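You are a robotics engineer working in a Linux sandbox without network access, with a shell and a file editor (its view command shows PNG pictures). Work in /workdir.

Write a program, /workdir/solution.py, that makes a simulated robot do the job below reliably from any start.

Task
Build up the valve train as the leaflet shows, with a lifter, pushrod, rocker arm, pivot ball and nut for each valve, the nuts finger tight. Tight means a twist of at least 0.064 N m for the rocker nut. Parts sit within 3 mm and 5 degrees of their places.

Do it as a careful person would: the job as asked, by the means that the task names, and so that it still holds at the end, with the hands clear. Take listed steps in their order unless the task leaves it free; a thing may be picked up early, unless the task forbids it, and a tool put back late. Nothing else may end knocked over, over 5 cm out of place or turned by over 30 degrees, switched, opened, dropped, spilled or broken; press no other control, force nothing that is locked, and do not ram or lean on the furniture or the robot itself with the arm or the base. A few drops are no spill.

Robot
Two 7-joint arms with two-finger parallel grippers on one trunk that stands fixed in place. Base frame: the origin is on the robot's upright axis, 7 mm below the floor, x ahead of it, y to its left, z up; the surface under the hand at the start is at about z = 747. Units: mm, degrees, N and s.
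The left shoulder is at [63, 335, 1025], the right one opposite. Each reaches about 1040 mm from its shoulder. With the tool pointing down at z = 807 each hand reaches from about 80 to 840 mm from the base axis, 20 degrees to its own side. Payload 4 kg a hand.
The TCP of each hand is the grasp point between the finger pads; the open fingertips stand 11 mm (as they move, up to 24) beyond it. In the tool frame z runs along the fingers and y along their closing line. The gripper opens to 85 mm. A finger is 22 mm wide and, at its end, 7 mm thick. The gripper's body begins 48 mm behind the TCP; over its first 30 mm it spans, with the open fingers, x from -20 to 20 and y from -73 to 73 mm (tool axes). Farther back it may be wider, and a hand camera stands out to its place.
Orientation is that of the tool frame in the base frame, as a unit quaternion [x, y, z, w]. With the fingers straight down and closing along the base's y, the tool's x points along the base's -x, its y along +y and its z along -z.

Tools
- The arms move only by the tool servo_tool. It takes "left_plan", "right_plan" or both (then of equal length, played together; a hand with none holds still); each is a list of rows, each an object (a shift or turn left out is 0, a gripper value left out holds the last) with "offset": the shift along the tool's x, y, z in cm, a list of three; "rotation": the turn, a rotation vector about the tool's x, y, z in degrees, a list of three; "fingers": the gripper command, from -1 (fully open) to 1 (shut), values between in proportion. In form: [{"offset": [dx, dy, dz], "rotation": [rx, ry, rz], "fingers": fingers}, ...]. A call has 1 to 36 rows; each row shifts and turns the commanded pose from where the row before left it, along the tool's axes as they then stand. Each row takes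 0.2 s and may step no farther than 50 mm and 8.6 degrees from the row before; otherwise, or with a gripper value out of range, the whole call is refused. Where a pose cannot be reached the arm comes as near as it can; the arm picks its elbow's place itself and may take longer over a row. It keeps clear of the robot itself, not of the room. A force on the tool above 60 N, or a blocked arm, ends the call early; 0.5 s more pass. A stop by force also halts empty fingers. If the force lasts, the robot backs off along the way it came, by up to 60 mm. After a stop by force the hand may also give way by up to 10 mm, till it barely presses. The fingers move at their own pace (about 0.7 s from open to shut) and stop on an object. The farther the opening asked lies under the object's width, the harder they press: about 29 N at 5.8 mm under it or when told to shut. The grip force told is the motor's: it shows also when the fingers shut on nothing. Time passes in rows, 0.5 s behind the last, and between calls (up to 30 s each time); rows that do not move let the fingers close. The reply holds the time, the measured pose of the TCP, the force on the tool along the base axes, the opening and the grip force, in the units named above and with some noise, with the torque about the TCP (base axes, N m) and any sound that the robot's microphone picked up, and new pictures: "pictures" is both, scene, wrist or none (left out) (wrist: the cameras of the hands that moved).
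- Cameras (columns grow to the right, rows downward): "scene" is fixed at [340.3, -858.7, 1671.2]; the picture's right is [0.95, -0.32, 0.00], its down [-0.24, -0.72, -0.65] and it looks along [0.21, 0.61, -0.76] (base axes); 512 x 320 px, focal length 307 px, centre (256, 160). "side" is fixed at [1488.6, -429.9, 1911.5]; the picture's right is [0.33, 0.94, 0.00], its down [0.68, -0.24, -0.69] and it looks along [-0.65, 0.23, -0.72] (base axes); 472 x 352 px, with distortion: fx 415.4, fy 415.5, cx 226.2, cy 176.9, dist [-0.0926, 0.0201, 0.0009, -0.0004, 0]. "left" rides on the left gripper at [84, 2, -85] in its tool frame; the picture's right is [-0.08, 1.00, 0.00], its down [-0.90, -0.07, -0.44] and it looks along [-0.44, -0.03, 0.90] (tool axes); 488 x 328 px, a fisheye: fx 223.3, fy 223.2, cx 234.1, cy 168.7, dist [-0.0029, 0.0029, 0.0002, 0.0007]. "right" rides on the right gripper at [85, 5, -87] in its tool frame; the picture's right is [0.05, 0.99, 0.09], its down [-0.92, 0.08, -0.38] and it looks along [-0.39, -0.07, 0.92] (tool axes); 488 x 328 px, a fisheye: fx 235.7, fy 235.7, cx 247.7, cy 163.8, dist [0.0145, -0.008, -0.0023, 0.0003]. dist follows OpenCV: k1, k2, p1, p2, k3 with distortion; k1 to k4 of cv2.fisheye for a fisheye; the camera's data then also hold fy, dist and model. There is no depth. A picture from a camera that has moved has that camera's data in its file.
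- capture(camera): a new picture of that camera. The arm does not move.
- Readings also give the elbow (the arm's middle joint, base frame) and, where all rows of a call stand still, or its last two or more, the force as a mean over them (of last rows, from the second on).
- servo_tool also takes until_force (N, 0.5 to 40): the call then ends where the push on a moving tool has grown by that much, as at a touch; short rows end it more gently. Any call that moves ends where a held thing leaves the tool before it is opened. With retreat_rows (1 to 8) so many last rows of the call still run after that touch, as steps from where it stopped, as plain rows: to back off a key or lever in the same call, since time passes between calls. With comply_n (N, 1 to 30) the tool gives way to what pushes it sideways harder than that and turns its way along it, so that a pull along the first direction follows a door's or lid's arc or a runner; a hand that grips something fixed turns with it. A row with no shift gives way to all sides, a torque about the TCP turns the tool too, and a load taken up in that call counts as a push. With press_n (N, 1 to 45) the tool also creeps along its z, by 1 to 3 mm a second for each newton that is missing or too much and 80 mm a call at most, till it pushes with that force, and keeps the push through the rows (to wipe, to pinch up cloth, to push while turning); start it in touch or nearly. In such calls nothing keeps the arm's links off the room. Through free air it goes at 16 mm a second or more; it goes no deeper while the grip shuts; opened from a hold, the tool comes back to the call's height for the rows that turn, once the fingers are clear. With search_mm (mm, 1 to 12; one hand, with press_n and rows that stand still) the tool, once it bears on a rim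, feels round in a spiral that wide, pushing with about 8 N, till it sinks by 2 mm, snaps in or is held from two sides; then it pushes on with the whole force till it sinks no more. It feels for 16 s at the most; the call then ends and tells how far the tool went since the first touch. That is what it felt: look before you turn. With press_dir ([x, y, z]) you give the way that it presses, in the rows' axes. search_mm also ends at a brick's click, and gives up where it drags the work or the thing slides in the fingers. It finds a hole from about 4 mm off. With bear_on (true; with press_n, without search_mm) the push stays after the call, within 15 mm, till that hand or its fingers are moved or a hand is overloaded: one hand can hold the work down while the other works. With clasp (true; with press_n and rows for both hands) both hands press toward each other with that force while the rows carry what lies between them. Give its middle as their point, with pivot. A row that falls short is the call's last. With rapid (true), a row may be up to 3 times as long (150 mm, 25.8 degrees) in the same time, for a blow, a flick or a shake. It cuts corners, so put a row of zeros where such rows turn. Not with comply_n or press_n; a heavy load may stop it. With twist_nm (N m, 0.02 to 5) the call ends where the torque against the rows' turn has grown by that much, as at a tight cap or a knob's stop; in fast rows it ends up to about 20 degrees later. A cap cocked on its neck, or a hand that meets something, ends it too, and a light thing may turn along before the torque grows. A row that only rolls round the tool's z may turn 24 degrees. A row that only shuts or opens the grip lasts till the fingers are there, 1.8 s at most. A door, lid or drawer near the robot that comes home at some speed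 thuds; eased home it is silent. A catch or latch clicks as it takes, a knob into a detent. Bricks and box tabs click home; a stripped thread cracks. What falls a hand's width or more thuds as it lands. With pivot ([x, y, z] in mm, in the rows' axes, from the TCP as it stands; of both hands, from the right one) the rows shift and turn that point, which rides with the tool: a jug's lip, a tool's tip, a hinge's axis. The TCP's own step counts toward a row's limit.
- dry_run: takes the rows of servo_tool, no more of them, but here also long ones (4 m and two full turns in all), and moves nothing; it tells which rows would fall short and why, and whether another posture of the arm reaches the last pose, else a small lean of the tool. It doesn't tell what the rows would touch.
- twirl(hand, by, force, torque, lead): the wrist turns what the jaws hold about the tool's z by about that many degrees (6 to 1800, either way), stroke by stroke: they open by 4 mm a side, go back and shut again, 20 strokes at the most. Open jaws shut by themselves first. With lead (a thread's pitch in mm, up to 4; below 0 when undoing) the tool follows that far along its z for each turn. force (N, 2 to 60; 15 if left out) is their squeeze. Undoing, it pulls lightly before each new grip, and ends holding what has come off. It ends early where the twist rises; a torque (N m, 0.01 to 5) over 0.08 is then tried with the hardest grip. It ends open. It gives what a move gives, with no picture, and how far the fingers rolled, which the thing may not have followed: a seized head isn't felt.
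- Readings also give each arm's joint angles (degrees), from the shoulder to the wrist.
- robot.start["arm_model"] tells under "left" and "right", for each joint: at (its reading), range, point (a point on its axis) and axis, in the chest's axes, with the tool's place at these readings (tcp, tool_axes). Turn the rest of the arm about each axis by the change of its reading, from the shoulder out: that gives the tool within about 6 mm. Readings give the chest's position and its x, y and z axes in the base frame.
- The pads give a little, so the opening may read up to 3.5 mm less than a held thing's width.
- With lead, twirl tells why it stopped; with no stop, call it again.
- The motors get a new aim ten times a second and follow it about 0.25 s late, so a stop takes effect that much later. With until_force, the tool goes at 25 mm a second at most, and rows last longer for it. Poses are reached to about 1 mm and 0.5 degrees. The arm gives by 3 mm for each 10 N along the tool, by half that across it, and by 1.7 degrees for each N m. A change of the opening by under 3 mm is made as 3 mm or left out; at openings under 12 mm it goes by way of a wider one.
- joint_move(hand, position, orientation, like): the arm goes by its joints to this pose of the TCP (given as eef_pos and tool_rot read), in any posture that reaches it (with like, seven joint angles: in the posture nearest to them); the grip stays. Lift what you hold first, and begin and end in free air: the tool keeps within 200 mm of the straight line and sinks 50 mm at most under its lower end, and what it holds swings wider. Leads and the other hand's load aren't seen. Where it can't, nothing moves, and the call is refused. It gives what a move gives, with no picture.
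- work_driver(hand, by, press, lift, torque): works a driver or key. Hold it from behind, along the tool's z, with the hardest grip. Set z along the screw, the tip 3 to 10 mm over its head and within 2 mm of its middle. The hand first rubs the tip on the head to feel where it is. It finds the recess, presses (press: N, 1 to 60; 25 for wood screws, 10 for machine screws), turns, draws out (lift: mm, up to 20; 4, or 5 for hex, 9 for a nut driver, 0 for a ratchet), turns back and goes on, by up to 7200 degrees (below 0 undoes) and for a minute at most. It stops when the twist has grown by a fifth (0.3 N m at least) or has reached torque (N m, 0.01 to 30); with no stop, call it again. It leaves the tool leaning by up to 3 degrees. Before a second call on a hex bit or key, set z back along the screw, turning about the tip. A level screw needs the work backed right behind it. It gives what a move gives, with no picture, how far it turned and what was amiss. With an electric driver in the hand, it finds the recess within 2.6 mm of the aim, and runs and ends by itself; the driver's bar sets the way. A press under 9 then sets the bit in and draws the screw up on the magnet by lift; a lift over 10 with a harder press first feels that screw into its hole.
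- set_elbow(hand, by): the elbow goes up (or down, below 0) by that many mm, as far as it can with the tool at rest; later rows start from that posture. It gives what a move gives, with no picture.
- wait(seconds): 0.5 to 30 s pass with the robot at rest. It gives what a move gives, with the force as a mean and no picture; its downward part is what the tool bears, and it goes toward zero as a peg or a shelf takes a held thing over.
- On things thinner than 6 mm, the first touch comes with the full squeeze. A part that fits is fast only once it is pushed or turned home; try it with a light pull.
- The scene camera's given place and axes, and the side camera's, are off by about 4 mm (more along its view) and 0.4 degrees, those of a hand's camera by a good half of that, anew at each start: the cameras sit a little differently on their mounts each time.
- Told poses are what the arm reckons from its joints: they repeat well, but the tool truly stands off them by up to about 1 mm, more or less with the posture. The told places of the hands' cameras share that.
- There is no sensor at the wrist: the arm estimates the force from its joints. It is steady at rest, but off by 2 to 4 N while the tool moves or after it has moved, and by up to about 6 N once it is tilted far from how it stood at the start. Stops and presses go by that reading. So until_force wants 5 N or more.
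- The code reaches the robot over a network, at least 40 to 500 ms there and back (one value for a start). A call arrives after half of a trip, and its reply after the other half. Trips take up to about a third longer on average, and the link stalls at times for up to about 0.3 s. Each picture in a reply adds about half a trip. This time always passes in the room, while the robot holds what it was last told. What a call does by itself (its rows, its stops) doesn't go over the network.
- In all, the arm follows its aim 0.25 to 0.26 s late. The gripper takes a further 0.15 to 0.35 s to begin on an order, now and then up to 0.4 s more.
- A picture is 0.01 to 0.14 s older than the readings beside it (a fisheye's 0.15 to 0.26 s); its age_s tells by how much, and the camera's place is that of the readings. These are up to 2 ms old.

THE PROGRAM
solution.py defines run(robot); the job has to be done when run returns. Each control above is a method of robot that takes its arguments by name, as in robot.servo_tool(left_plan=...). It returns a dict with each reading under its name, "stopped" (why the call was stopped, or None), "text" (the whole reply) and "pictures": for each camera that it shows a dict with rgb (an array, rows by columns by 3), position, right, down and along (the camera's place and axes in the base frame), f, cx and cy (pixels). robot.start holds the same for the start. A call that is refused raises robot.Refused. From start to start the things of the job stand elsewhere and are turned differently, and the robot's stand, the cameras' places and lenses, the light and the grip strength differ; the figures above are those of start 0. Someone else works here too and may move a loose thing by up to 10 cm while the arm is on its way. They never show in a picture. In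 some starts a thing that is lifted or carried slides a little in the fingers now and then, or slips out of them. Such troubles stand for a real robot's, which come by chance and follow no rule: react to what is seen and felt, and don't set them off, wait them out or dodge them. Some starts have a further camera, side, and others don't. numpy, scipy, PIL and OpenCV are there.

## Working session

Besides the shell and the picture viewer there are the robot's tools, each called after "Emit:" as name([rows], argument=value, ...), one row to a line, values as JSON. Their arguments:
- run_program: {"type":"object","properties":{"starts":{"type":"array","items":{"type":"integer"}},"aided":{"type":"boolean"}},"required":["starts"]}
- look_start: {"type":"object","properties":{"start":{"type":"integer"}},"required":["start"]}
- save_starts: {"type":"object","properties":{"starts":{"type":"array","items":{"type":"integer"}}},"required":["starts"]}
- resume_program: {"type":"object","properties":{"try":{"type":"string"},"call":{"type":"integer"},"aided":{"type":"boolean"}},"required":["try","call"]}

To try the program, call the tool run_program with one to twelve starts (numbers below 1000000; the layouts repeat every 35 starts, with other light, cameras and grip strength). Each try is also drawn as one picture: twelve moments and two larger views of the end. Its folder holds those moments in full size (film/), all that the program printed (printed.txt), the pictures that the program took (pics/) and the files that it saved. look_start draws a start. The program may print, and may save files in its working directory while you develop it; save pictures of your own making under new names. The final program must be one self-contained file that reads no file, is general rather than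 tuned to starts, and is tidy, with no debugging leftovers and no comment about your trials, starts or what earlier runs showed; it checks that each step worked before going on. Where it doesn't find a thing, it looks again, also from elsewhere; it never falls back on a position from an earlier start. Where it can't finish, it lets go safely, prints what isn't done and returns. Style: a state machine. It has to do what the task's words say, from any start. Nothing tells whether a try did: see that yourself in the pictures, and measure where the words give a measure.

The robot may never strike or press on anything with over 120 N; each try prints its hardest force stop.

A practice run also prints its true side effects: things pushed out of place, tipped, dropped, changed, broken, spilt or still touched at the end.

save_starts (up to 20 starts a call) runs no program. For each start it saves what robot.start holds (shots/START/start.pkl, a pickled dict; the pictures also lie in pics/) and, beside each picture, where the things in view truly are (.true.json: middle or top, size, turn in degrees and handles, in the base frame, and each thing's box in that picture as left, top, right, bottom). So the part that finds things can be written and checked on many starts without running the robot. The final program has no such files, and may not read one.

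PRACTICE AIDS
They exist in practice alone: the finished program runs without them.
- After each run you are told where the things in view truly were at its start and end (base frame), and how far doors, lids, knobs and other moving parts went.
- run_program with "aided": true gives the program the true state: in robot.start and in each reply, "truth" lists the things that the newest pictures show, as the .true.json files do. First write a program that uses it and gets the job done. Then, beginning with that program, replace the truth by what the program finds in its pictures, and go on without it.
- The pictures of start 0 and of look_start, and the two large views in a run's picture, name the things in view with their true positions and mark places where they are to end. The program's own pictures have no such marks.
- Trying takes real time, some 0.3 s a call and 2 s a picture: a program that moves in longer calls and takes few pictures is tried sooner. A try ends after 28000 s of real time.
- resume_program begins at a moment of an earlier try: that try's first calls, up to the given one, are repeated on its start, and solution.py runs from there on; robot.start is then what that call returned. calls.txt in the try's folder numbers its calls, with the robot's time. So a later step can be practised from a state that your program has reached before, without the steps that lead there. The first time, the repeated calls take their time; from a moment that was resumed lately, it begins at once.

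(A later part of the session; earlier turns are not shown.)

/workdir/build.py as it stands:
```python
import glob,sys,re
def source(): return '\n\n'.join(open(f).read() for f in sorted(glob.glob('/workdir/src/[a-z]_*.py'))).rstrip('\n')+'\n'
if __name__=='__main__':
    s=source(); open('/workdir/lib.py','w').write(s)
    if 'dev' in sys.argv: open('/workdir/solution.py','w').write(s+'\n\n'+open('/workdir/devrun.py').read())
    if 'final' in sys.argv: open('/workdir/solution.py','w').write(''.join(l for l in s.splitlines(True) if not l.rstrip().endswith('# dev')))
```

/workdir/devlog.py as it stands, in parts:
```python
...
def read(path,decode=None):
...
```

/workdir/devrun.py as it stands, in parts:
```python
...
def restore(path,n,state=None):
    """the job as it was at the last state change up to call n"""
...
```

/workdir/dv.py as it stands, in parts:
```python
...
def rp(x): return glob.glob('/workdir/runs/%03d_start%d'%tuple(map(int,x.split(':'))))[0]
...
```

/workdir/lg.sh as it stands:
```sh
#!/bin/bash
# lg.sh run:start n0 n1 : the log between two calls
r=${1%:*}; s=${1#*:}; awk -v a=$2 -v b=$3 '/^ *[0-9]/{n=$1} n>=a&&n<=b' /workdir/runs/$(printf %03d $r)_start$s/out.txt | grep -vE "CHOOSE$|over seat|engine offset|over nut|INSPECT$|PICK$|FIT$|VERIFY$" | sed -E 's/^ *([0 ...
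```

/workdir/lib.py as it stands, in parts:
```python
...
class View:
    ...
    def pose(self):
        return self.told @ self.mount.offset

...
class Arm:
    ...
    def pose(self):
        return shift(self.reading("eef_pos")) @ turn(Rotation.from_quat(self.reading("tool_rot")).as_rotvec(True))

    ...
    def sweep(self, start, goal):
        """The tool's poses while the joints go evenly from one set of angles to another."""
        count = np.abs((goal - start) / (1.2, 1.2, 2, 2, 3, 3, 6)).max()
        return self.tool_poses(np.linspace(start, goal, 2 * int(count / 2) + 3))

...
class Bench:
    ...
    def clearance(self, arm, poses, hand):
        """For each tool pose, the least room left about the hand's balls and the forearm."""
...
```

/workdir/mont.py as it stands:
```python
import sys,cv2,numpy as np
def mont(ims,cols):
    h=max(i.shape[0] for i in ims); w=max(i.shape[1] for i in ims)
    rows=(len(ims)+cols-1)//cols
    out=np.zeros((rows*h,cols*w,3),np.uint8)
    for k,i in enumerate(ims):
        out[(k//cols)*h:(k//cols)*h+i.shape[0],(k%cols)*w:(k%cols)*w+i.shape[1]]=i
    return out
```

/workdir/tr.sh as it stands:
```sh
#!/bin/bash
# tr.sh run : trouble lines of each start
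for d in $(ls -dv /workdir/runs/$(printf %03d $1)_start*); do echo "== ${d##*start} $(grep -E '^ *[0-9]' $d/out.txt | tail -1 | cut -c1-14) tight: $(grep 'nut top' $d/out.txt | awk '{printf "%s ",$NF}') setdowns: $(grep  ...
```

Emit:
run_program(starts=[4,7,11,12,16,17,21,25,26], aided=true)

```text
start 4: the program ran to its end; ended at 2526 s after 725 calls; force stops 0; side effects: none; picture: runs/024_start4/film.png
truly, at the start (base frame, mm): hydraulic lifter middle [568.0, 161.0, 773.0], turned 117.0 degrees; pushrod middle [477.0, 324.0, 829.0], turned -95.0 degrees; pressed rocker arm middle [644.0, -316.0, 756.0], turned -38.0 degrees; pivot ball middle [355.0, -267.0, 763.0], turned -15.0 degrees; hydraulic lifter middle [517.0, 231.0, 773.0], turned -21.0 degrees; pushrod middle [473.0, 273.0, 829.0], turned -95.0 degrees; pressed rocker arm middle [362.0, -409.0, 767.0], turned -59.0 degrees; pivot ball middle [590.0, -143.0, 753.0], turned 34.0 degrees; hydraulic lifter middle [281.0, -84.0, 773.0], turned -22.0 degrees; pushrod middle [469.0, 221.0, 829.0], turned -95.0 degrees; pressed rocker arm middle [462.0, -507.0, 756.0], turned 98.0 degrees; pivot ball middle [326.0, -146.0, 753.0], turned 7.0 degrees; hydraulic lifter middle [248.0, 122.0, 773.0], turned 11.0 degrees; pushrod middle [464.0, 170.0, 829.0], turned -95.0 degrees; pressed rocker arm middle [280.0, -318.0, 756.0], turned -101.0 degrees; pivot ball middle [569.0, -403.0, 763.0], turned -3.0 degrees
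truly, at the end (base frame, mm): hydraulic lifter middle [407.0, -90.0, 802.0], turned -136.0 degrees; pushrod middle [425.0, -90.0, 889.0], turned 72.0 degrees; pressed rocker arm middle [473.0, -28.0, 960.0], turned -88.0 degrees; pivot ball middle [468.0, -88.0, 959.0], turned 24.0 degrees; hydraulic lifter middle [409.0, -144.0, 802.0], turned 131.0 degrees; pushrod middle [427.0, -143.0, 889.0], turned 77.0 degrees; pressed rocker arm middle [477.0, -140.0, 960.0], turned -88.0 degrees; hydraulic lifter middle [403.0, 23.0, 802.0], turned -9.0 degrees; pushrod middle [423.0, -29.0, 889.0], turned 88.0 degrees; pressed rocker arm middle [469.0, 26.0, 960.0], turned -88.0 degrees; pivot ball middle [467.0, -28.0, 959.0], turned 75.0 degrees; hydraulic lifter middle [405.0, -30.0, 802.0], turned -170.0 degrees; pushrod middle [422.0, 24.0, 889.0], turned 92.0 degrees; pressed rocker arm middle [475.0, -88.0, 960.0], turned -88.0 degrees; pivot ball middle [470.0, -142.0, 959.0], turned 4.0 degrees; rocker nut middle [465.0, 25.0, 978.0], turned -71.0 degrees

start 7: the program ran to its end; ended at 2703 s after 857 calls; force stops 1, the hardest at 87 N; side effects: none; picture: runs/024_start7/film.png
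truly, at the start (base frame, mm): hydraulic lifter middle [567.0, -16.0, 785.0], turned -132.0 degrees; pushrod middle [696.0, 206.0, 835.0], turned -92.0 degrees; pressed rocker arm middle [815.0, -302.0, 759.0], turned -31.0 degrees; pivot ball middle [402.0, -284.0, 756.0], turned -133.0 degrees; hydraulic lifter middle [493.0, -47.0, 761.0], turned -99.0 degrees; pushrod middle [694.0, 153.0, 835.0], turned -92.0 degrees; pressed rocker arm middle [421.0, -474.0, 765.0], turned -134.0 degrees; pivot ball middle [464.0, -411.0, 766.0], turned 80.0 degrees; hydraulic lifter middle [714.0, 177.0, 787.0], turned -11.0 degrees; pushrod middle [691.0, 100.0, 835.0], turned -92.0 degrees; pressed rocker arm middle [500.0, -644.0, 759.0], turned -148.0 degrees; pivot ball middle [655.0, -466.0, 766.0], turned -74.0 degrees; hydraulic lifter middle [486.0, 111.0, 776.0], turned 50.0 degrees; pushrod middle [689.0, 47.0, 835.0], turned -92.0 degrees; pressed rocker arm middle [658.0, -565.0, 770.0], turned -175.0 degrees; pivot ball middle [477.0, -155.0, 756.0], turned -111.0 degrees
truly, at the end (base frame, mm): hydraulic lifter middle [569.0, -72.0, 806.0], turned -33.0 degrees; pushrod middle [588.0, -75.0, 896.0], turned 12.0 degrees; pressed rocker arm middle [632.0, -134.0, 969.0], turned -97.0 degrees; pivot ball middle [632.0, -80.0, 969.0], turned 17.0 degrees; hydraulic lifter middle [562.0, -127.0, 806.0], turned 133.0 degrees; pushrod middle [581.0, -129.0, 896.0], turned -111.0 degrees; pressed rocker arm middle [638.0, -80.0, 969.0], turned -97.0 degrees; pivot ball middle [625.0, -134.0, 969.0], turned -162.0 degrees; hydraulic lifter middle [548.0, -242.0, 806.0], turned 46.0 degrees; pushrod middle [574.0, -190.0, 897.0], turned -107.0 degrees; pressed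 rocker arm middle [617.0, -252.0, 969.0], turned -100.0 degrees; pivot ball middle [611.0, -250.0, 969.0], turned -122.0 degrees; hydraulic lifter middle [555.0, -187.0, 806.0], turned -69.0 degrees; pushrod middle [567.0, -244.0, 897.0], turned -101.0 degrees; pressed rocker arm middle [624.0, -196.0, 969.0], turned -97.0 degrees; pivot ball middle [617.0, -196.0, 969.0], turned 105.0 degrees

start 11: the program ran to its end; ended at 2518 s after 772 calls; force stops 0; side effects: none; picture: runs/024_start11/film.png
truly, at the start (base frame, mm): hydraulic lifter middle [339.0, 330.0, 769.0], turned -140.0 degrees; pushrod middle [509.0, 363.0, 827.0], turned -95.0 degrees; pressed rocker arm middle [632.0, -293.0, 752.0], turned -29.0 degrees; pivot ball middle [556.0, -276.0, 759.0], turned -94.0 degrees; hydraulic lifter middle [557.0, 255.0, 769.0], turned 65.0 degrees; pushrod middle [505.0, 311.0, 827.0], turned -95.0 degrees; pressed rocker arm middle [374.0, 23.0, 757.0], turned 172.0 degrees; pivot ball middle [338.0, -311.0, 759.0], turned 73.0 degrees; hydraulic lifter middle [435.0, 131.0, 778.0], turned -160.0 degrees; pushrod middle [500.0, 258.0, 827.0], turned -95.0 degrees; pressed rocker arm middle [363.0, -130.0, 756.0], turned 49.0 degrees; pivot ball middle [458.0, -177.0, 752.0], turned -9.0 degrees; hydraulic lifter middle [559.0, 213.0, 769.0], turned -176.0 degrees; pushrod middle [496.0, 206.0, 827.0], turned -95.0 degrees; pressed rocker arm middle [287.0, -230.0, 752.0], turned -19.0 degrees; pivot ball middle [393.0, -221.0, 759.0], turned -7.0 degrees
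truly, at the end (base frame, mm): hydraulic lifter middle [422.0, -37.0, 799.0], turned 103.0 degrees; pushrod middle [440.0, -92.0, 889.0], turned 72.0 degrees; pressed rocker arm middle [490.0, -93.0, 961.0], turned -91.0 degrees; pivot ball middle [484.0, -93.0, 961.0], turned -24.0 degrees; hydraulic lifter middle [421.0, -92.0, 799.0], turned -49.0 degrees; pushrod middle [441.0, -37.0, 889.0], turned 85.0 degrees; pressed rocker arm middle [493.0, 77.0, 961.0], turned -91.0 degrees; pivot ball middle [486.0, 23.0, 961.0], turned 144.0 degrees; hydraulic lifter middle [424.0, 79.0, 799.0], turned -60.0 degrees; pushrod middle [442.0, 24.0, 889.0], turned 86.0 degrees; pressed rocker arm middle [491.0, 23.0, 961.0], turned -91.0 degrees; pivot ball middle [488.0, 78.0, 961.0], turned 6.0 degrees; hydraulic lifter middle [423.0, 24.0, 799.0], turned 70.0 degrees; pushrod middle [443.0, 79.0, 889.0], turned 88.0 degrees; pressed rocker arm middle [490.0, -38.0, 961.0], turned -91.0 degrees; pivot ball middle [485.0, -39.0, 961.0], turned 12.0 degrees

start 12: the program ran to its end; ended at 2562 s after 733 calls; force stops 0; side effects: none; picture: runs/024_start12/film.png
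truly, at the start (base frame, mm): hydraulic lifter middle [589.0, -219.0, 775.0], turned 10.0 degrees; pushrod middle [562.0, -26.0, 822.0], turned -100.0 degrees; pressed rocker arm middle [681.0, -428.0, 751.0], turned 177.0 degrees; pivot ball middle [391.0, -243.0, 748.0], turned -35.0 degrees; hydraulic lifter middle [480.0, 58.0, 767.0], turned -151.0 degrees; pushrod middle [553.0, -75.0, 822.0], turned -100.0 degrees; pressed rocker arm middle [712.0, -761.0, 751.0], turned -134.0 degrees; pivot ball middle [503.0, -584.0, 758.0], turned -162.0 degrees; hydraulic lifter middle [356.0, -126.0, 767.0], turned -56.0 degrees; pushrod middle [545.0, -124.0, 822.0], turned -100.0 degrees; pressed rocker arm middle [619.0, -599.0, 761.0], turned 96.0 degrees; pivot ball middle [419.0, -729.0, 758.0], turned -134.0 degrees; hydraulic lifter middle [630.0, -129.0, 767.0], turned 66.0 degrees; pushrod middle [536.0, -174.0, 822.0], turned -100.0 degrees; pressed rocker arm middle [384.0, -606.0, 752.0], turned 128.0 degrees; pivot ball middle [430.0, -631.0, 758.0], turned 55.0 degrees
truly, at the end (base frame, mm): hydraulic lifter middle [481.0, -446.0, 795.0], turned 164.0 degrees; pushrod middle [498.0, -336.0, 880.0], turned -77.0 degrees; pressed rocker arm middle [546.0, -284.0, 949.0], turned -89.0 degrees; pivot ball middle [540.0, -336.0, 948.0], turned -161.0 degrees; hydraulic lifter middle [480.0, -336.0, 795.0], turned 124.0 degrees; pushrod middle [497.0, -284.0, 880.0], turned 67.0 degrees; pressed rocker arm middle [547.0, -446.0, 949.0], turned -89.0 degrees; pivot ball middle [540.0, -394.0, 948.0], turned 163.0 degrees; hydraulic lifter middle [481.0, -395.0, 795.0], turned 21.0 degrees; pushrod middle [499.0, -394.0, 880.0], turned 102.0 degrees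; pressed rocker arm middle [546.0, -336.0, 949.0], turned -89.0 degrees; pivot ball middle [541.0, -446.0, 948.0], turned 7.0 degrees; hydraulic lifter middle [479.0, -284.0, 795.0], turned 117.0 degrees; pushrod middle [499.0, -446.0, 880.0], turned 87.0 degrees; pressed rocker arm middle [547.0, -393.0, 949.0], turned -89.0 degrees; pivot ball middle [540.0, -283.0, 948.0], turned 75.0 degrees

start 16: the program ran to its end; ended at 2378 s after 735 calls; force stops 0; side effects: none; picture: runs/024_start16/film.png
truly, at the start (base frame, mm): hydraulic lifter middle [412.0, 224.0, 771.0], turned -109.0 degrees; pushrod middle [559.0, 146.0, 827.0], turned -81.0 degrees; pressed rocker arm middle [517.0, -419.0, 765.0], turned -119.0 degrees; pivot ball middle [446.0, -580.0, 761.0], turned 33.0 degrees; hydraulic lifter middle [304.0, -111.0, 771.0], turned 157.0 degrees; pushrod middle [567.0, 95.0, 827.0], turned -81.0 degrees; pressed rocker arm middle [327.0, -344.0, 754.0], turned -89.0 degrees; pivot ball middle [404.0, -226.0, 759.0], turned -49.0 degrees; hydraulic lifter middle [393.0, 91.0, 771.0], turned 31.0 degrees; pushrod middle [575.0, 44.0, 827.0], turned -81.0 degrees; pressed rocker arm middle [341.0, -686.0, 754.0], turned -75.0 degrees; pivot ball middle [344.0, -454.0, 751.0], turned -35.0 degrees; hydraulic lifter middle [646.0, -235.0, 771.0], turned 98.0 degrees; pushrod middle [590.0, -13.0, 827.0], turned -141.0 degrees; pressed rocker arm middle [584.0, -604.0, 765.0], turned 39.0 degrees; pivot ball middle [455.0, -360.0, 759.0], turned -180.0 degrees
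truly, at the end (base frame, mm): hydraulic lifter middle [440.0, -184.0, 800.0], turned 131.0 degrees; pushrod middle [461.0, -131.0, 887.0], turned -93.0 degrees; pressed rocker arm middle [506.0, -187.0, 958.0], turned -92.0 degrees; pivot ball middle [496.0, -300.0, 957.0], turned 40.0 degrees; hydraulic lifter middle [437.0, -243.0, 800.0], turned -42.0 degrees; pushrod middle [459.0, -184.0, 887.0], turned -91.0 degrees; pressed rocker arm middle [509.0, -134.0, 958.0], turned -93.0 degrees; hydraulic lifter middle [435.0, -297.0, 800.0], turned -14.0 degrees; pushrod middle [456.0, -244.0, 887.0], turned -110.0 degrees; pressed rocker arm middle [503.0, -300.0, 958.0], turned -92.0 degrees; pivot ball middle [499.0, -247.0, 957.0], turned -96.0 degrees; hydraulic lifter middle [442.0, -130.0, 800.0], turned -126.0 degrees; pushrod middle [453.0, -297.0, 887.0], turned 49.0 degrees; pressed rocker arm middle [504.0, -246.0, 958.0], turned -93.0 degrees; pivot ball middle [502.0, -187.0, 957.0], turned -115.0 degrees; rocker nut middle [502.0, -187.0, 976.0], turned -111.0 degrees

start 17: the program ran to its end; ended at 2472 s after 860 calls; force stops 0; side effects: none; picture: runs/024_start17/film.png
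truly, at the start (base frame, mm): hydraulic lifter middle [316.0, 3.0, 761.0], turned 59.0 degrees; pushrod middle [445.0, 296.0, 819.0], turned -91.0 degrees; pressed rocker arm middle [495.0, -194.0, 752.0], turned 88.0 degrees; pivot ball middle [320.0, -53.0, 740.0], turned -141.0 degrees; hydraulic lifter middle [472.0, 281.0, 771.0], turned -126.0 degrees; pushrod middle [444.0, 243.0, 819.0], turned -91.0 degrees; pressed rocker arm middle [278.0, -232.0, 743.0], turned -168.0 degrees; pivot ball middle [476.0, -400.0, 750.0], turned -29.0 degrees; hydraulic lifter middle [519.0, 231.0, 761.0], turned 173.0 degrees; pushrod middle [443.0, 189.0, 819.0], turned -91.0 degrees; pressed rocker arm middle [290.0, -123.0, 743.0], turned -40.0 degrees; pivot ball middle [623.0, -85.0, 740.0], turned -38.0 degrees; hydraulic lifter middle [327.0, 311.0, 771.0], turned -159.0 degrees; pushrod middle [441.0, 136.0, 819.0], turned -91.0 degrees; pressed rocker arm middle [473.0, -510.0, 743.0], turned 141.0 degrees; pivot ball middle [318.0, -368.0, 743.0], turned 135.0 degrees
truly, at the end (base frame, mm): hydraulic lifter middle [420.0, -21.0, 790.0], turned -62.0 degrees; pushrod middle [437.0, -138.0, 881.0], turned 103.0 degrees; pressed rocker arm middle [489.0, -139.0, 954.0], turned -92.0 degrees; pivot ball middle [485.0, -22.0, 954.0], turned 63.0 degrees; hydraulic lifter middle [422.0, 34.0, 790.0], turned 58.0 degrees; pushrod middle [438.0, -83.0, 881.0], turned 103.0 degrees; pressed rocker arm middle [490.0, -85.0, 954.0], turned -91.0 degrees; pivot ball middle [482.0, -140.0, 954.0], turned -30.0 degrees; hydraulic lifter middle [419.0, -83.0, 790.0], turned -56.0 degrees; pushrod middle [440.0, -22.0, 881.0], turned 98.0 degrees; pressed rocker arm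 middle [491.0, -23.0, 954.0], turned -91.0 degrees; pivot ball middle [483.0, -84.0, 954.0], turned 24.0 degrees; hydraulic lifter middle [418.0, -138.0, 790.0], turned 93.0 degrees; pushrod middle [441.0, 34.0, 881.0], turned -35.0 degrees; pressed rocker arm middle [493.0, 32.0, 954.0], turned -91.0 degrees; pivot ball middle [485.0, 32.0, 954.0], turned -25.0 degrees

start 21: the program ran to its end; ended at 3185 s after 1164 calls; force stops 0; side effects: vt rod1 on the floor; picture: runs/024_start21/film.png
truly, at the start (base frame, mm): hydraulic lifter middle [495.0, -3.0, 780.0], turned -177.0 degrees; pushrod middle [396.0, 219.0, 827.0], turned -94.0 degrees; pressed rocker arm middle [299.0, -487.0, 765.0], turned 84.0 degrees; pivot ball middle [673.0, -442.0, 752.0], turned -176.0 degrees; hydraulic lifter middle [568.0, 165.0, 771.0], turned -131.0 degrees; pushrod middle [392.0, 168.0, 827.0], turned -94.0 degrees; pressed rocker arm middle [480.0, -301.0, 763.0], turned 124.0 degrees; pivot ball middle [398.0, -13.0, 760.0], turned -57.0 degrees; hydraulic lifter middle [629.0, -117.0, 771.0], turned -168.0 degrees; pushrod middle [389.0, 118.0, 827.0], turned -94.0 degrees; pressed rocker arm middle [477.0, -589.0, 755.0], turned -112.0 degrees; pivot ball middle [308.0, -163.0, 752.0], turned 127.0 degrees; hydraulic lifter middle [558.0, 105.0, 771.0], turned 4.0 degrees; pushrod middle [385.0, 68.0, 827.0], turned -94.0 degrees; pressed rocker arm middle [315.0, -562.0, 765.0], turned -28.0 degrees; pivot ball middle [333.0, -284.0, 752.0], turned -152.0 degrees
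truly, at the end (base frame, mm): hydraulic lifter middle [414.0, -65.0, 800.0], turned -50.0 degrees; pushrod middle [429.0, -119.0, 886.0], turned -123.0 degrees; pressed rocker arm middle [299.0, -487.0, 765.0], turned 84.0 degrees; pivot ball middle [673.0, -442.0, 752.0], turned -176.0 degrees; hydraulic lifter middle [404.0, -229.0, 800.0], turned -82.0 degrees; pushrod middle [302.0, -31.0, 10.0], turned 61.0 degrees; pressed rocker arm middle [480.0, -301.0, 763.0], turned 124.0 degrees; pivot ball middle [398.0, -13.0, 760.0], turned -57.0 degrees; hydraulic lifter middle [411.0, -118.0, 800.0], turned -79.0 degrees; pushrod middle [432.0, -66.0, 886.0], turned 70.0 degrees; pressed rocker arm middle [477.0, -589.0, 755.0], turned -112.0 degrees; pivot ball middle [308.0, -163.0, 752.0], turned 127.0 degrees; hydraulic lifter middle [408.0, -177.0, 800.0], turned 122.0 degrees; pushrod middle [426.0, -178.0, 886.0], turned -114.0 degrees; pressed rocker arm middle [315.0, -562.0, 765.0], turned -28.0 degrees; pivot ball middle [333.0, -284.0, 752.0], turned -152.0 degrees

start 25: the program ran to its end; ended at 2358 s after 724 calls; force stops 0; side effects: none; picture: runs/024_start25/film.png
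truly, at the start (base frame, mm): hydraulic lifter middle [273.0, 149.0, 766.0], turned 159.0 degrees; pushrod middle [506.0, 386.0, 820.0], turned -105.0 degrees; pressed rocker arm middle [650.0, -58.0, 751.0], turned -50.0 degrees; pivot ball middle [358.0, -179.0, 757.0], turned 111.0 degrees; hydraulic lifter middle [336.0, 170.0, 766.0], turned 82.0 degrees; pushrod middle [494.0, 339.0, 820.0], turned -105.0 degrees; pressed rocker arm middle [286.0, -247.0, 751.0], turned -159.0 degrees; pivot ball middle [589.0, -133.0, 747.0], turned 38.0 degrees; hydraulic lifter middle [626.0, 336.0, 766.0], turned 149.0 degrees; pushrod middle [481.0, 291.0, 820.0], turned -105.0 degrees; pressed rocker arm middle [366.0, -443.0, 751.0], turned 150.0 degrees; pivot ball middle [385.0, -91.0, 755.0], turned -143.0 degrees; hydraulic lifter middle [546.0, 255.0, 766.0], turned -64.0 degrees; pushrod middle [469.0, 244.0, 820.0], turned -105.0 degrees; pressed rocker arm middle [524.0, -321.0, 761.0], turned 162.0 degrees; pivot ball middle [351.0, -125.0, 757.0], turned -36.0 degrees
truly, at the end (base frame, mm): hydraulic lifter middle [404.0, 123.0, 794.0], turned 0.0 degrees; pushrod middle [422.0, 123.0, 878.0], turned -56.0 degrees; pressed rocker arm middle [467.0, 123.0, 945.0], turned -90.0 degrees; pivot ball middle [462.0, -36.0, 944.0], turned -59.0 degrees; hydraulic lifter middle [404.0, 72.0, 794.0], turned -41.0 degrees; pushrod middle [421.0, 72.0, 878.0], turned 84.0 degrees; pressed rocker arm middle [469.0, 72.0, 945.0], turned -90.0 degrees; hydraulic lifter middle [403.0, -36.0, 794.0], turned 100.0 degrees; pushrod middle [421.0, -36.0, 878.0], turned 90.0 degrees; pressed rocker arm middle [468.0, -36.0, 945.0], turned -90.0 degrees; pivot ball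 middle [463.0, 123.0, 944.0], turned -23.0 degrees; hydraulic lifter middle [403.0, 15.0, 794.0], turned 67.0 degrees; pushrod middle [421.0, 15.0, 878.0], turned 87.0 degrees; pressed rocker arm middle [469.0, 15.0, 945.0], turned -91.0 degrees; pivot ball middle [463.0, 72.0, 944.0], turned -13.0 degrees; rocker nut middle [463.0, 123.0, 963.0], turned -94.0 degrees

start 26: the program ran to its end; ended at 2700 s after 890 calls; force stops 0; side effects: none; picture: runs/024_start26/film.png
truly, at the start (base frame, mm): hydraulic lifter middle [480.0, 431.0, 762.0], turned -51.0 degrees; pushrod middle [555.0, 319.0, 817.0], turned -89.0 degrees; pressed rocker arm middle [432.0, -2.0, 747.0], turned -55.0 degrees; pivot ball middle [391.0, -317.0, 753.0], turned 48.0 degrees; hydraulic lifter middle [661.0, 451.0, 762.0], turned -58.0 degrees; pushrod middle [556.0, 269.0, 817.0], turned -89.0 degrees; pressed rocker arm middle [705.0, -358.0, 747.0], turned -3.0 degrees; pivot ball middle [411.0, -74.0, 743.0], turned -143.0 degrees; hydraulic lifter middle [515.0, 370.0, 762.0], turned -79.0 degrees; pushrod middle [557.0, 219.0, 817.0], turned -89.0 degrees; pressed rocker arm middle [748.0, -159.0, 747.0], turned 169.0 degrees; pivot ball middle [634.0, -79.0, 751.0], turned 177.0 degrees; hydraulic lifter middle [656.0, 290.0, 762.0], turned -155.0 degrees; pushrod middle [559.0, 170.0, 817.0], turned -89.0 degrees; pressed rocker arm middle [528.0, -308.0, 757.0], turned 112.0 degrees; pivot ball middle [514.0, -134.0, 751.0], turned -10.0 degrees
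truly, at the end (base frame, mm): hydraulic lifter middle [498.0, -38.0, 790.0], turned -143.0 degrees; pushrod middle [516.0, -38.0, 875.0], turned 90.0 degrees; pressed rocker arm middle [563.0, -37.0, 943.0], turned -90.0 degrees; pivot ball middle [557.0, 20.0, 942.0], turned 25.0 degrees; hydraulic lifter middle [499.0, -90.0, 790.0], turned 58.0 degrees; pushrod middle [516.0, 20.0, 875.0], turned 84.0 degrees; pressed rocker arm middle [564.0, 72.0, 943.0], turned -89.0 degrees; pivot ball middle [558.0, -38.0, 942.0], turned 167.0 degrees; hydraulic lifter middle [498.0, 19.0, 790.0], turned -13.0 degrees; pushrod middle [515.0, 71.0, 875.0], turned 92.0 degrees; pressed rocker arm middle [563.0, -89.0, 943.0], turned -89.0 degrees; pivot ball middle [558.0, -89.0, 942.0], turned 19.0 degrees; hydraulic lifter middle [497.0, 71.0, 790.0], turned 79.0 degrees; pushrod middle [517.0, -90.0, 875.0], turned -105.0 degrees; pressed rocker arm middle [564.0, 20.0, 943.0], turned -90.0 degrees; pivot ball middle [557.0, 72.0, 942.0], turned -120.0 degrees
```

```bash
cd /workdir && python ok.py 24 2>&1 | cut -c1-260 | head -60; ./tr.sh 24 170 | head -90
```

```text
4 worst 1.7 OK slips
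7 worst 1.6 OK slips 395:[ 204 -122   26]
11 worst 1.4 OK slips
12 worst 1.8 OK slips
16 worst 2.3 OK slips
17 worst 1.9 OK slips 278:[-50 189 208]
21 worst 0.9 ['pushrod0 unseen', 'rocker arm0 unseen', 'rocker arm1 unseen', 'rocker arm2 unseen', 'rocker arm3 unseen', 'pivot ball0 unseen', 'pivot ball1 unseen', 'pivot ball2 unseen', 'pivot ball3 unseen'] slips 228:[-197  194  268]
25 worst 1.6 OK slips
26 worst 2.0 ['pivot ball2 @890 off 0.2 tilt 179'] slips 554:[-121 -148   68]
== 4  722 2517  87  tight: -0.1 -0.2 -0.0 -0.2  setdowns: 0
== 7  854 2697 515  tight: -1.3 -1.0 -1.1 -1.2  setdowns: 0
   67 PICK: the lifter is no longer where it was
   532 INSPECT: the right hand fell short: stopped (right hand): the force on the tool passed its limit at 87 N (the readings are from after the stop); the commanded pose is now
== 11  768 2508 128  tight: -0.3 -0.3 -0.4 -0.7  setdowns: 1
== 12  730 2555 157  tight: -1.5 -1.5 -1.5 -1.7  setdowns: 0
== 16  732 2371 120  tight: -1.5 -1.3 -1.2 -1.5  setdowns: 0
== 17  856 2464 163  tight: -1.2 -1.1 -1.1 -1.3  setdowns: 1
   277 PICK: the left hand fell short: stopped in row 5 (left hand): the held thing left the tool; the commanded pose is now the measured one
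== 21 1160 3173 713  tight:  setdowns: 0
   226 FIT: the left hand fell short: stopped (left hand): the held thing left the tool; the commanded pose is now the measured one
   384 INSPECT: no free way for the right hand
   410 PICK: the pushrod is no longer where it was
   494 PICK: the pushrod is no longer where it was
   506 PICK: the pushrod is no longer where it was
   637 PICK: the pushrod is no longer where it was
   648 PICK: the pushrod is no longer where it was
   807 PICK: the pushrod is no longer where it was
   917 PICK: the pushrod is no longer where it was
   1017 PICK: the pushrod is no longer where it was
   1029 PICK: the pushrod is no longer where it was
   1045 PICK: the pushrod is no longer where it was
   1057 PICK: the pushrod is no longer where it was
   1157 PICK: the fingers met something above the pushrod
   ND  1 x pushrod not put on 4 x rocker arm not put on 4 x pivot ball not put on 4 x nut not put on
== 25  720 2349 116  tight: -0.4 -0.2 -0.3 -0.2  setdowns: 0
== 26  887 2693 227  tight: -0.9 -0.6 -0.7 -0.6  setdowns: 1
   551 FIT: the right hand fell short: stopped (right hand): the held thing left the tool; the commanded pose is now the measured one
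   641 PICK: the fingers stand 0 mm apart on a part 19 mm wide
```

```bash
cd /workdir && ./lg.sh 24:26 545 720 210 | head -90
```

```text
548 touch -0.3 0.1 False
550 gap 17.6 of 19.2 [0.2 1.7 1.9]
FIT: the right hand fell short: stopped (right hand): the held thing left the tool; the commanded pose is now the measured one
554 RECOVER
557 SURVEY
609 blot 10 [432.7 315.9 737.2]
609 blot 9 [452.4 142.4 737.2]
609 found [('piv', 0.67), ('nut', 0.63), ('piv', 0.5), ('piv', 0.5), ('nut', 0.5), ('nut', 0.5), ('piv', 0.42), ('piv', 0.38), ('piv', 0.37), ('piv', 0.37), ('piv', 0.37), ('piv', 0.36), ('piv', 0.34), ('piv', 
609 RECOUNT
616 seated 0.71 [-0.2 -0.2 -0.2] [ 0. -0.1 0.4]
618 seated 0.72 [ 0.3 -0.3 0.1] [-0. -0. 0.2]
620 seated 0.10 [ 0.5 -0.2 0.2] [-0. 0. 0.1]
623 seated 0.12 [ 0.4 -0.3 0.3] [ 0. 0. -0.2]
625 seated 0.71 [-0.1 0.6 0.2] [ 0. -0. 0.1]
631 inspect pivot ball [ 474.3 -175.2 742.7] 0.67 [(([-1.8, -0.5, 1.7]), 0.72), (([-6.2, 21. , 11.4]), 0.21)]
631 plan r c28 p+0 r11 w19 o15 v2
634 hover [ 0.6 -1.4 0. ] 0.75
639 touch 1.8 0.1 False
641 gap 0.0 of 19.2 [0.5 1. 5.6]
PICK: the fingers stand 0 mm apart on a part 19 mm wide
643 RECOVER
649 inspect pivot ball [ 472.5 -175.7 744.4] 0.72 [(([-4.5, 1.6, -1.7]), 0.7), (([-6.2, 22.5, 9.9]), 0.25)]
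649 plan r c22 p+0 r-0 w19 o15 v2
653 hover [0.5 0.2 0. ] 0.50
658 touch 2.6 -0.1 False
660 gap 17.9 of 19.2 [-2.6 1.2 -2.1]
665 in hand [-0. 0.9] -1.25 0.74
667 lowered [-0.8 -0.2 -0.4] [-0.7 0. -1.9]
670 seated 0.58 [ 0.6 0.9 -0.3] [-0. 0. -0.4]
675 inspect nut [ 542. -446.9 745.2] 0.92 [(([-0.1, -0.1, 0. ]), 1.37)]
675 plan r c30 p-20 r-0 w18 o15 v3
679 hover [-0.5 -0.1 -0. ] 1.24
684 touch -0.3 -0.2 False
685 gap 18.5 of 18.4 [-0.5 0.1 -1.8]
693 in hand [-0. 0.] 1.25 1.09
696 lowered [-0.3 -0.4 2.7] [ 1.4 -0.9 1.2]
699 seated 0.96 [-0.3 0.3 -0.5] [-0.1 -0.2 0.3]
699 TIGHTEN
699 lean 0 right
709 twirl 720.0 [ 0.4 -0. -2.8] [39. 50. 1. 39. -2. 91. 24.] None
710 twirl 720.0 [ 0.7 -0. -6.2] [39. 50. 2. 39. -2. 90. 25.] None
711 twirl 687.0 [ 0.1 0.2 -8.8] [37. 50. 8. 41. -7. 89. -6.] the twist at the wrist rose to the torque asked for
715 nut top -0.9
```

```bash
cd /workdir && ./lg.sh 24:7 385 545 210 | head -70; cat tt.py; cat cl.py; cat sh.py
```

```text
385 inspect rocker arm [ 815.2 -302. 759.3] 0.99 [(([-0.3, -0.8, 0. ]), 1.29)]
385 plan r c4 p+20 r0 w28 o16 v2
388 hover [ 0.1 0.2 -0. ] 1.32
393 touch 0.4 0.5 False
395 gap 27.6 of 27.7 [-1.9 1.2 0.4]
401 in hand [-0. 0.9] -1.25 1.24
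404 lowered [ 1.1 -0.1 3. ] [ 1.1 -1. 3.7]
407 seated 1.36 [ 0.8 0.4 -0.4] [-0.1 -0.2 0.2]
413 inspect rocker arm [527.2 -64.6 772.4] 0.69 []
413 wide [(([447.4, 25.4, 773.8]), 0.79), (([552.6, 12.5, 767.7]), 0.73), (([ 506.3, -169.3, 766.1]), 0.68), (([455. , -95.8, 765.1]), 0.56), (([ 474.6, -166.3, 760.2]), 0.37)]
419 inspect rocker arm [447.4 25.4 773.8] 0.79 []
419 wide [(([577.6, 18.8, 773.6]), 0.86), (([451.1, -97.7, 766.2]), 0.46), (([551.2, -10.5, 768.5]), 0.29)]
419 SURVEY
470 blot 9 [ 433. -530.7 749.7]
470 found [('roc', 0.66), ('roc', 0.52), ('roc', 0.51), ('roc', 0.5), ('roc', 0.42), ('piv', 0.37), ('piv', 0.37), ('piv', 0.37), ('piv', 0.37), ('roc', 0.36)] 18
475 inspect rocker arm [ 420.6 -475.6 761.9] 0.66 [(([0.5, 1.3, 4.1]), 1.4)]
475 plan r c30 p+23 r-23 w28 o16 v3
484 hover [ 0.3 -0.8 -0. ] 1.62
489 touch 0.5 0.5 False
491 gap 27.6 of 27.7 [-0.5 1.4 -1.1]
496 in hand [-0.6 0. ] 0.0 1.32
499 lowered [0.5 0.2 3.1] [ 0.7 -0.3 0.6]
502 seated 1.52 [-0.2 0.2 0.2] [-0.1 0.7 -0.5]
508 inspect pivot ball [ 655.3 -465.1 766.1] 0.92 [(([-0.4, -0.6, -0. ]), 1.19)]
508 plan r c1 p+0 r-0 w21 o16 v0
512 hover [ 0.3 -0.1 -0. ] 1.19
517 touch 2.8 0.2 False
519 gap 18.8 of 20.5 [-0.1 0.3 -0.4]
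527 in hand [-0. 0.9] 0.0 0.99
529 lowered [-0.1 0.2 0. ] [ 0.2 -0.6 0. ]
532 seated 0.99 [-0.1 -0.3 0.1] [-0. -0. 0.4]
INSPECT: the right hand fell short: stopped (right hand): the force on the tool passed its limit at 87 N (the readings are from after the stop); the commanded pose is now the measured one
534 RECOVER
541 inspect pivot ball [ 402.7 -282.9 755.5] 0.99 [(([-1.3, -0.5, 0. ]), 1.09)]
541 plan r c2 p-15 r-0 w21 o16 v3
545 hover [ 0.3 -0.5 0. ] 1.07
"""tt.py run:start name n0-n1 : changes of the truth"""
import sys,glob,devlog
p=glob.glob('/workdir/runs/%03d_start%d'%tuple(map(int,sys.argv[1].split(':'))))[0]; lo,hi=map(int,sys.argv[3].split('-')); seen=set()
for i,e in enumerate(devlog.read(p+'/log.pkl',0)):
    now=[(tuple(int(c) for c in t['centre']),int(t.get('tilt',0)),int(t['yaw'])) for t in e[2].get('truth',[]) if sys.argv[2] in t['name']]
    new=[t for t in now if t[:2] not in seen]; seen|={t[:2] for t in now}
    if new and lo<=i<=hi: print(i,*new,end=' | ')
print()
"""cl.py run:start n0-n1 : the calls"""
import sys,glob,devlog,numpy as np
np.set_printoptions(precision=1,suppress=True,linewidth=200)
p=glob.glob('/workdir/runs/%03d_start%d'%tuple(map(int,sys.argv[1].split(':'))))[0]
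L=devlog.read(p+'/log.pkl',0); last={}
for rng in sys.argv[2:]:
  lo,hi=map(int,rng.split('-'))
  for i,(name,a,r,_) in enumerate(L):
    if lo<=i<=hi:
        h=a.get('hand') or a.get('camera') or ('left' if 'left_plan' in a else 'right'); rows=a.get(h+'_plan',[])
        o={k:(round(v,1) if isinstance(v,float) else v) for k,v in a.items() if k not in(h+'_plan','hand','position','orientation','like','press_dir')}
        g=lambda k:np.array(r.get(h+'_'+k,0))
        print(i,'%.0f'%r.get('time_s',0),name[:5],h[0],len(rows),np.sum([x['offset'] for x in rows],0)*10 if rows else '',*('%s=%s'%(k[:5],v) for k,v in o.items()),'|',g('eef_pos'),'F',g('contact_force'),'g',g('finger_gap'),*( ['J',g('joint angles').round().astype(int)] if len(sys.argv[1])and __import__('os').environ.get('J') else []),str(r.get('stopped') or '')[:int(__import__('os').environ.get('W',50))])
"""sh.py run:start[,..] tagregex [kindregex] [n0-n1] [size] [cols] : crops of logged shots"""
from dv import *
import re
a=sys.argv[1:]+[None]*6; ims=[]; size=int(a[4] or 200); lo,hi=map(int,(a[3] or '0-9999').split('-'))
for x in a[0].split(','):
    for r in records(rp(x)):
        if 'pic' in r and re.search(a[1],r['tag']) and re.search(a[2] or '',KINDS[r['part'][0]].name) and lo<=r['n']<=hi:
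            v=view_of(r); p=unpk(r['part']); mm=(p.kind.shape.high.max()*1.1+22)*float(os.environ.get('Z',1))
            items=[] if os.environ.get('RAW') else [(p.kind.shape,p.pose)]+([(ENGINE,r['engine'],(0,0,255))] if r['engine'] is not None else [])
            ims.append(label(draw(v,items,centre=p.centre,half=int(mm*230/np.linalg.norm(v.eye-p.centre)),size=size),'%s %s %d'%(x.split(':')[1],r['tag'][:6],r['n'])))
cv2.imwrite('v/a.png',mont(ims,int(a[5] or min(len(ims),1600//size)))); print(len(ims))
```

```bash
cd /workdir && J=1 W=120 python cl.py 24:7 529-537; python tt.py 24:26 "pivot ball" 540-700; RAW=1 Z=0.6 python sh.py 24:26 "." "ball" 500-672 190 8; cat dv.py
```

```text
529 1238 servo r 14 [ 0.2 -0.1 19.7] until=5.0 | [ 611.  -250.1 1009.3] F [ 0.2 -0.6  0. ] g 18.8 J [  8  36   0  63   0  82 -16] 
530 1239 servo r 2 [0 0 0] | [ 611.  -250.1 1009.5] F [ 0.3 -0.6  0.2] g 30.0 J [  8  36   0  63   0  82 -16] 
531 1240 servo r 3 [  0.    0.2 -30. ] | [ 610.8 -250.1 1039.5] F [ 0.5 -0.7 -1.3] g 30.0 J [  8  35   0  58   0  86 -15] 
532 1241 servo r 2 [0 0 0] pictu=wrist | [ 610.8 -250.1 1039.4] F [ 0.7 -0.6 -1.1] g 30.0 J [  8  35   0  58   0  87 -15] 
533 1243 servo r 3 [  0.    0.4 -66. ] | [ 611.1 -250.2 1105.3] F [ 0.1 -1.3 -1.1] g 30.0 J [  8  36   0  45   0  99 -15] 
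534 1247 joint r 0  | [ 581.3 -280.7  995.8] F [-1.  -1.6  1.2] g 30.0 J [ -6  35  -6  70 -10  80 -57] stopped (right hand): the force on the tool passed its limit at 87 N (the readings are from after the stop); the command
535 1248 servo r 3 [  0.   0. -30.] | [ 583.5 -286.4 1024. ] F [-0.9 -0.2 -1.7] g 30.0 J [ -6  34  -5  65 -10  86 -57] 
536 1253 joint r 0  | [ 394.7 -273.2  964.3] F [0.4 1.2 0.3] g 30.0 J [   8    8    2  114   -4   55 -131] 
537 1255 servo r 5 [  8.1   0.4 119.5] | [ 394.9 -273.9  844.5] F [-0.4  0.9  0.2] g 30.0 J [   7   21    0  126   -5   30 -128] 
550 ((392, -316, 753), 0, 42) | 551 ((391, -315, 761), 0, 42) | 552 ((395, -325, 800), 0, 42) | 553 ((422, -255, 783), 12, 158) | 554 ((474, -176, 743), 180, -85) | 641 ((469, -174, 743), 180, -82) | 660 ((467, -174, 743), 180, -87) | 661 ((469, -174, 753), 180, -88) | 662 ((468, -174, 963), 180, -88) | 663 ((558, 20, 1019), 180, 21) | 664 ((558, 21, 980), 180, 22) | 665 ((558, 20, 980), 180, 22) | 666 ((559, 20, 981), 179, 21) | 667 ((558, 20, 961), 179, 22) | 668 ((557, 20, 942), 179, 25) | 
22
"""dev helpers"""
import pickle,glob,json,time,sys,os
import build; open('/workdir/lib.py','w').write(build.source()+open('/workdir/devrun.py').read())
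from lib import *
import lib
from mont import mont
np.set_printoptions(precision=2,suppress=True,linewidth=190)
def start(i): return pickle.load(open(f'/workdir/shots/{i}/start.pkl','rb'))
def draw(view,items,s=2,g=.7,centre=None,half=None,size=None):
    im=view.rgb[...,::-1]; o=np.zeros(2)
    im=im*(0.6+0.4*view.clear[...,None]).astype(np.float32)
    if centre is not None:
        c=np.round(view.project(np.array(centre,float))); o=c-half; s=size/(2*half)
        im=cv2.warpAffine(im,np.array([[1,0,-o[0]],[0,1,-o[1]]]),(2*half,2*half))
    im=cv2.resize(im,None,fx=s,fy=s,interpolation=cv2.INTER_CUBIC); im=(255*(np.clip(im,0,255)/255.)**g).astype(np.uint8).copy()
    for k,it in enumerate(items):
        shape,pose=it[:2]; col=it[2] if len(it)>2 else (0,255,0)
        p=shape.outline(apply(inverse(pose),view.pose[:3,3]))[0] if hasattr(shape,'outline') else shape
        for uv in view.project(apply(pose,p)):
            q=(uv-o+.5)*s-.5
            if np.abs(q).max()<1e4: cv2.circle(im,(int(round(q[0])),int(round(q[1]))),1,col,-1)
    return im
def label(im,t): cv2.putText(im,str(t),(3,14),0,.45,(0,0,0),3); cv2.putText(im,str(t),(3,14),0,.45,(0,255,255),1); return im
def truth(i):
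    seen={}
    for f in glob.glob(f'/workdir/shots/{i}/pics/*.true.json'):
        d=json.load(open(f)); d=d if isinstance(d,list) else d.get('things',d)
        for t in d: seen[(t['name'],tuple(t['centre']))]=t
    return list(seen.values())
import devlog
def tool_pose(d,h):
    T=shift(d[h+'_eef_pos']);T[:3,:3]=Rotation.from_quat(d[h+'_tool_rot']).as_matrix();return T
def load_views(path,n=None):
    L=devlog.read(path+'/log.pkl'); M={h:Mount() for h in('left','right')}; V=[]; last={}
    for i,(name,a,r,_) in enumerate(L):
        last.update(r)
        for h,p in r.get('pictures',{}).items():
            if h in M and (n is None or len(V)<n):
                v=View(p,M[h],tool_pose(last,h)); v.side=h; v.call=i; v.gap=last[h+'_finger_gap']
                if i==0: M[h].correct(spot_pads([v]))
                mask_fingers(v,round(v.gap)); V.append(v)
    return L,M,V
SURV={int(p.split('start')[1]):p for p in sorted(glob.glob('/workdir/runs/01[2-5]_start*'))}
def survey(i):
    """calibrated survey views and engine"""
    f=f'/workdir/cache/s{i}.pkl'
    if not os.path.exists(f):
        L,M,V=load_views(SURV[i],18)
        E,sc=spot_engine(V[:2]+[View(L[0][2]['pictures']['scene'],Mount())],740)
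        for h in M: M[h].correct(spot_pads([v for v in V if v.side==h]))
        for v in V: v.clear=v.lit.copy(); mask_fingers(v,85)
        E=calibrate(V,E,(10,8,6,4,3,2,2,1.5))
        pickle.dump((E,{h:M[h].error for h in M}),open(f,'wb'))
    E,err=pickle.load(open(f,'rb')); L,M,V=load_views(SURV[i],18)
    for h in M: M[h].correct(err[h])
    for v in V: v.clear=v.lit.copy(); mask_fingers(v,85)
    return V,E
def scene(i):
    V,E=survey(i); tb=Table(V,E)
    for v in V: v.screens=tb.screens
    return V,tb
def nearest_truth(T,p):
    c=[t for t in T if p.kind.name in t['name']]
    if not c: return None,99
    t=min(c,key=lambda t:np.linalg.norm(p.centre-t['centre'])); return t,np.linalg.norm(p.centre-t['centre'])
def crop(V,p,size=128,k=0,mm=None,over=True,g=.8):
    vs=best_views(V,p.core+5*Z,k+1) or V; v=vs[-1]; mm=mm or p.kind.shape.high.max()*1.2+14
    return draw(v,[(p.kind.shape,p.pose)]*over,centre=p.centre,half=int(mm*230/np.linalg.norm(v.eye-p.centre)),size=size,g=g)
class FakeRobot:
    def __init__(s,d): s.start=d
def bench_of(i):
    V,tb=scene(i); b=Bench(tb.engine); b.table=tb
    P=[settled(tb,Part(KINDS[k],p,s)) for k,p,s in pickle.load(open(f'/workdir/cache/p{i}.pkl','rb'))]
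    b.loose=[p for k in KINDS for p in [q for q in P if q.kind is k][:4] if p.score>.48]
    link=Link(FakeRobot(start(i))); return V,b,[Arm(link,s) for s in('left','right')]
def rp(x): return glob.glob('/workdir/runs/%03d_start%d'%tuple(map(int,x.split(':'))))[0]
def view_of(r):
    m=Mount(); m.correct(r['err']); m.wood=r['wood']; v=View(dict(r['pic'],rgb=cv2.imdecode(r['pic']['rgb'],1)),m,r['tool']); v.clear=cv2.imdecode(r['clear'],0); return v
```

View /workdir/v/a.png

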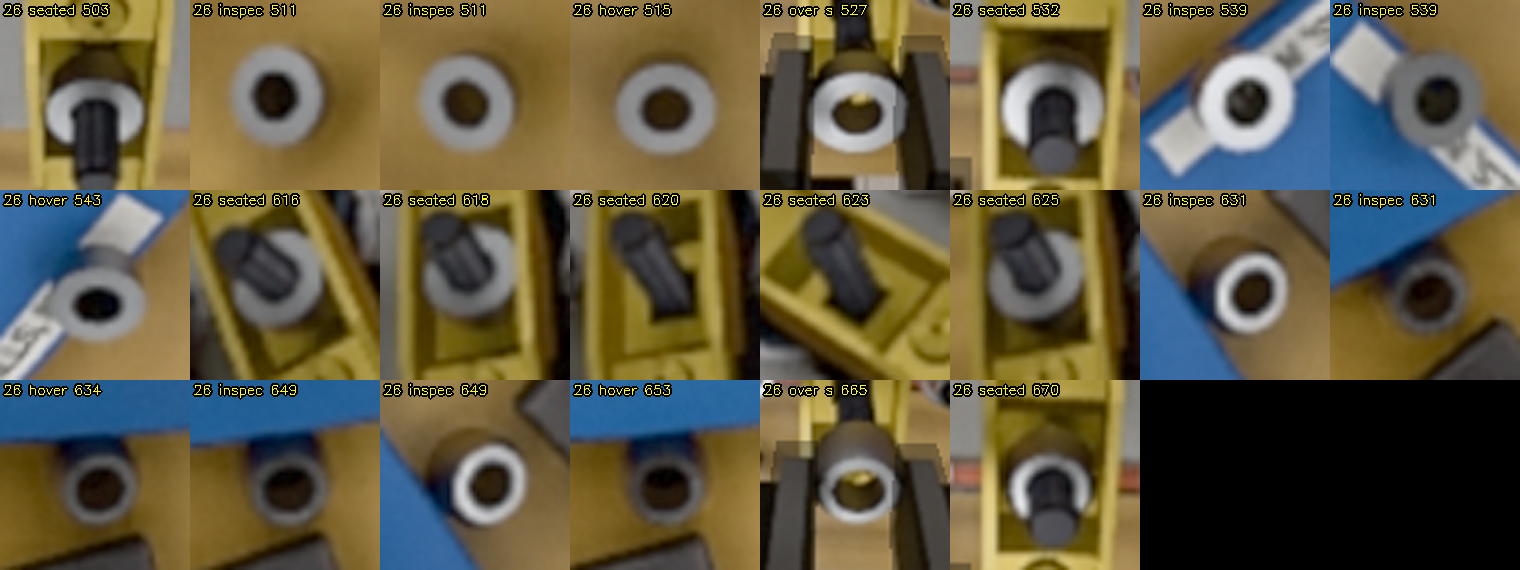

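```bash
cd /workdir && cat > t42.py <<'E'
from dv import *
p=rp('24:7'); L=devlog.read(p+'/log.pkl',0)
for n in (534,536): print(n,{k:np.round(v,1) for k,v in L[n][1].items() if k!='hand'})
print(L[534][2]['text'][:900])
job,st,_=restore(p,533); b=job.bench; arm=job.arm
print(arm.joints, arm.pose[:3,3])
goal=np.array(L[534][1]['like'])*arm.signs
way=arm.sweep(arm.joints,goal)
c=b.clearance(arm,way,arm.hand)
for w,x in list(zip(way,c))[::3]: print(w[:3,3],w[:3,2],x)
print(b.engine)
E
python t42.py
```

```text
534 {'position': array([ 423.2, -452.4,  865.4]), 'orientation': array([0.7, 0.6, 0.3, 0. ]), 'like': array([ -49.1,   27. ,   -0. ,  133.2,  -75.6,   40.4, -166.4])}
536 {'position': array([ 394.9, -273.4,  964.6]), 'orientation': array([-0.5,  0.9,  0. ,  0. ]), 'like': array([   7.3,    8. ,   -0. ,  114.3,   -3.1,   54.9, -131.3])}
time_s: 1246.8
left_eef_pos: [238.2, 711.5, 1150.1]
left_tool_rot: [0.843, 0.538, 0.0, -0.001]
left_contact_force: [-1.2, -0.2, -1.6]
left_moment: [-0.04, -0.19, 0.04]
left_finger_gap: 18.0
left_grip_force: 0.1
left_joint angles: [-63.4, 14.8, 2.4, 70.1, -0.5, 95.0, 0.6]
left_elbow: [103.0, 428.0, 1431.9]
right_eef_pos: [581.3, -280.7, 995.8]
right_tool_rot: [0.86, -0.496, -0.087, -0.085]
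right_contact_force: [-1.0, -1.6, 1.2]
right_moment: [0.15, 0.02, -0.02]
right_finger_gap: 30.0
right_grip_force: 0.1
right_joint angles: [-5.5, 34.6, -5.6, 69.5, -10.3, 80.3, -57.0]
right_elbow: [296.9, -357.9, 1372.0]
chest position: [-0.1, -0.0, 1024.7]
chest axes: [[1.0, 0.0, 0.0001], [0.0, 1.0, 0.0], [-0.0001, 0.0, 1.0]]
stops so far: 1, the hardest at 87 N
stopped (right hand): the force on the tool passed its limit at 87 N (the readings are from after the stop); the commanded pose is now the meas
[ 8.4 35.9 -0.1 45.1 -0.2 99.1 15.2] [ 611.1 -250.2 1105.3]
[ 610.92 -250.34 1105.24] [-0. -0. -1.] 16.0
[ 605.51 -260.24 1081.68] [-0.03  0.08 -1.  ] 16.0
[ 598.91 -269.25 1060.21] [-0.05  0.16 -0.99] 16.0
[ 591.72 -277.63 1040.94] [-0.06  0.24 -0.97] 16.0
[ 584.45 -285.77 1023.82] [-0.05  0.33 -0.94] 16.0
[ 577.44 -294.14 1008.66] [-0.02  0.4  -0.92] 16.0
[ 570.8  -303.27  995.16] [ 0.01  0.47 -0.88] 16.0
[ 564.44 -313.61  982.91] [ 0.06  0.53 -0.85] 16.0
[ 558.01 -325.56  971.44] [ 0.12  0.57 -0.82] 16.0
[ 550.98 -339.32  960.28] [ 0.19  0.59 -0.78] 16.0
[ 542.62 -354.88  948.96] [ 0.27  0.59 -0.76] 16.0
[ 532.15 -371.98  937.1 ] [ 0.34  0.58 -0.74] 16.0
[ 518.72 -390.06  924.43] [ 0.41  0.55 -0.73] 16.0
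[ 501.6  -408.3   910.81] [ 0.46  0.51 -0.73] 16.0
[ 480.17 -425.63  896.27] [ 0.51  0.45 -0.73] 16.0
[ 454.07 -440.78  881.01] [ 0.53  0.39 -0.75] 16.0
[ 423.23 -452.38  865.43] [ 0.54  0.33 -0.77] 16.0
[[   1.05    0.13    0.    621.38]
 [  -0.13    1.05    0.   -164.73]
 [   0.      0.      1.05  749.68]
 [   0.      0.      0.      1.  ]]
```

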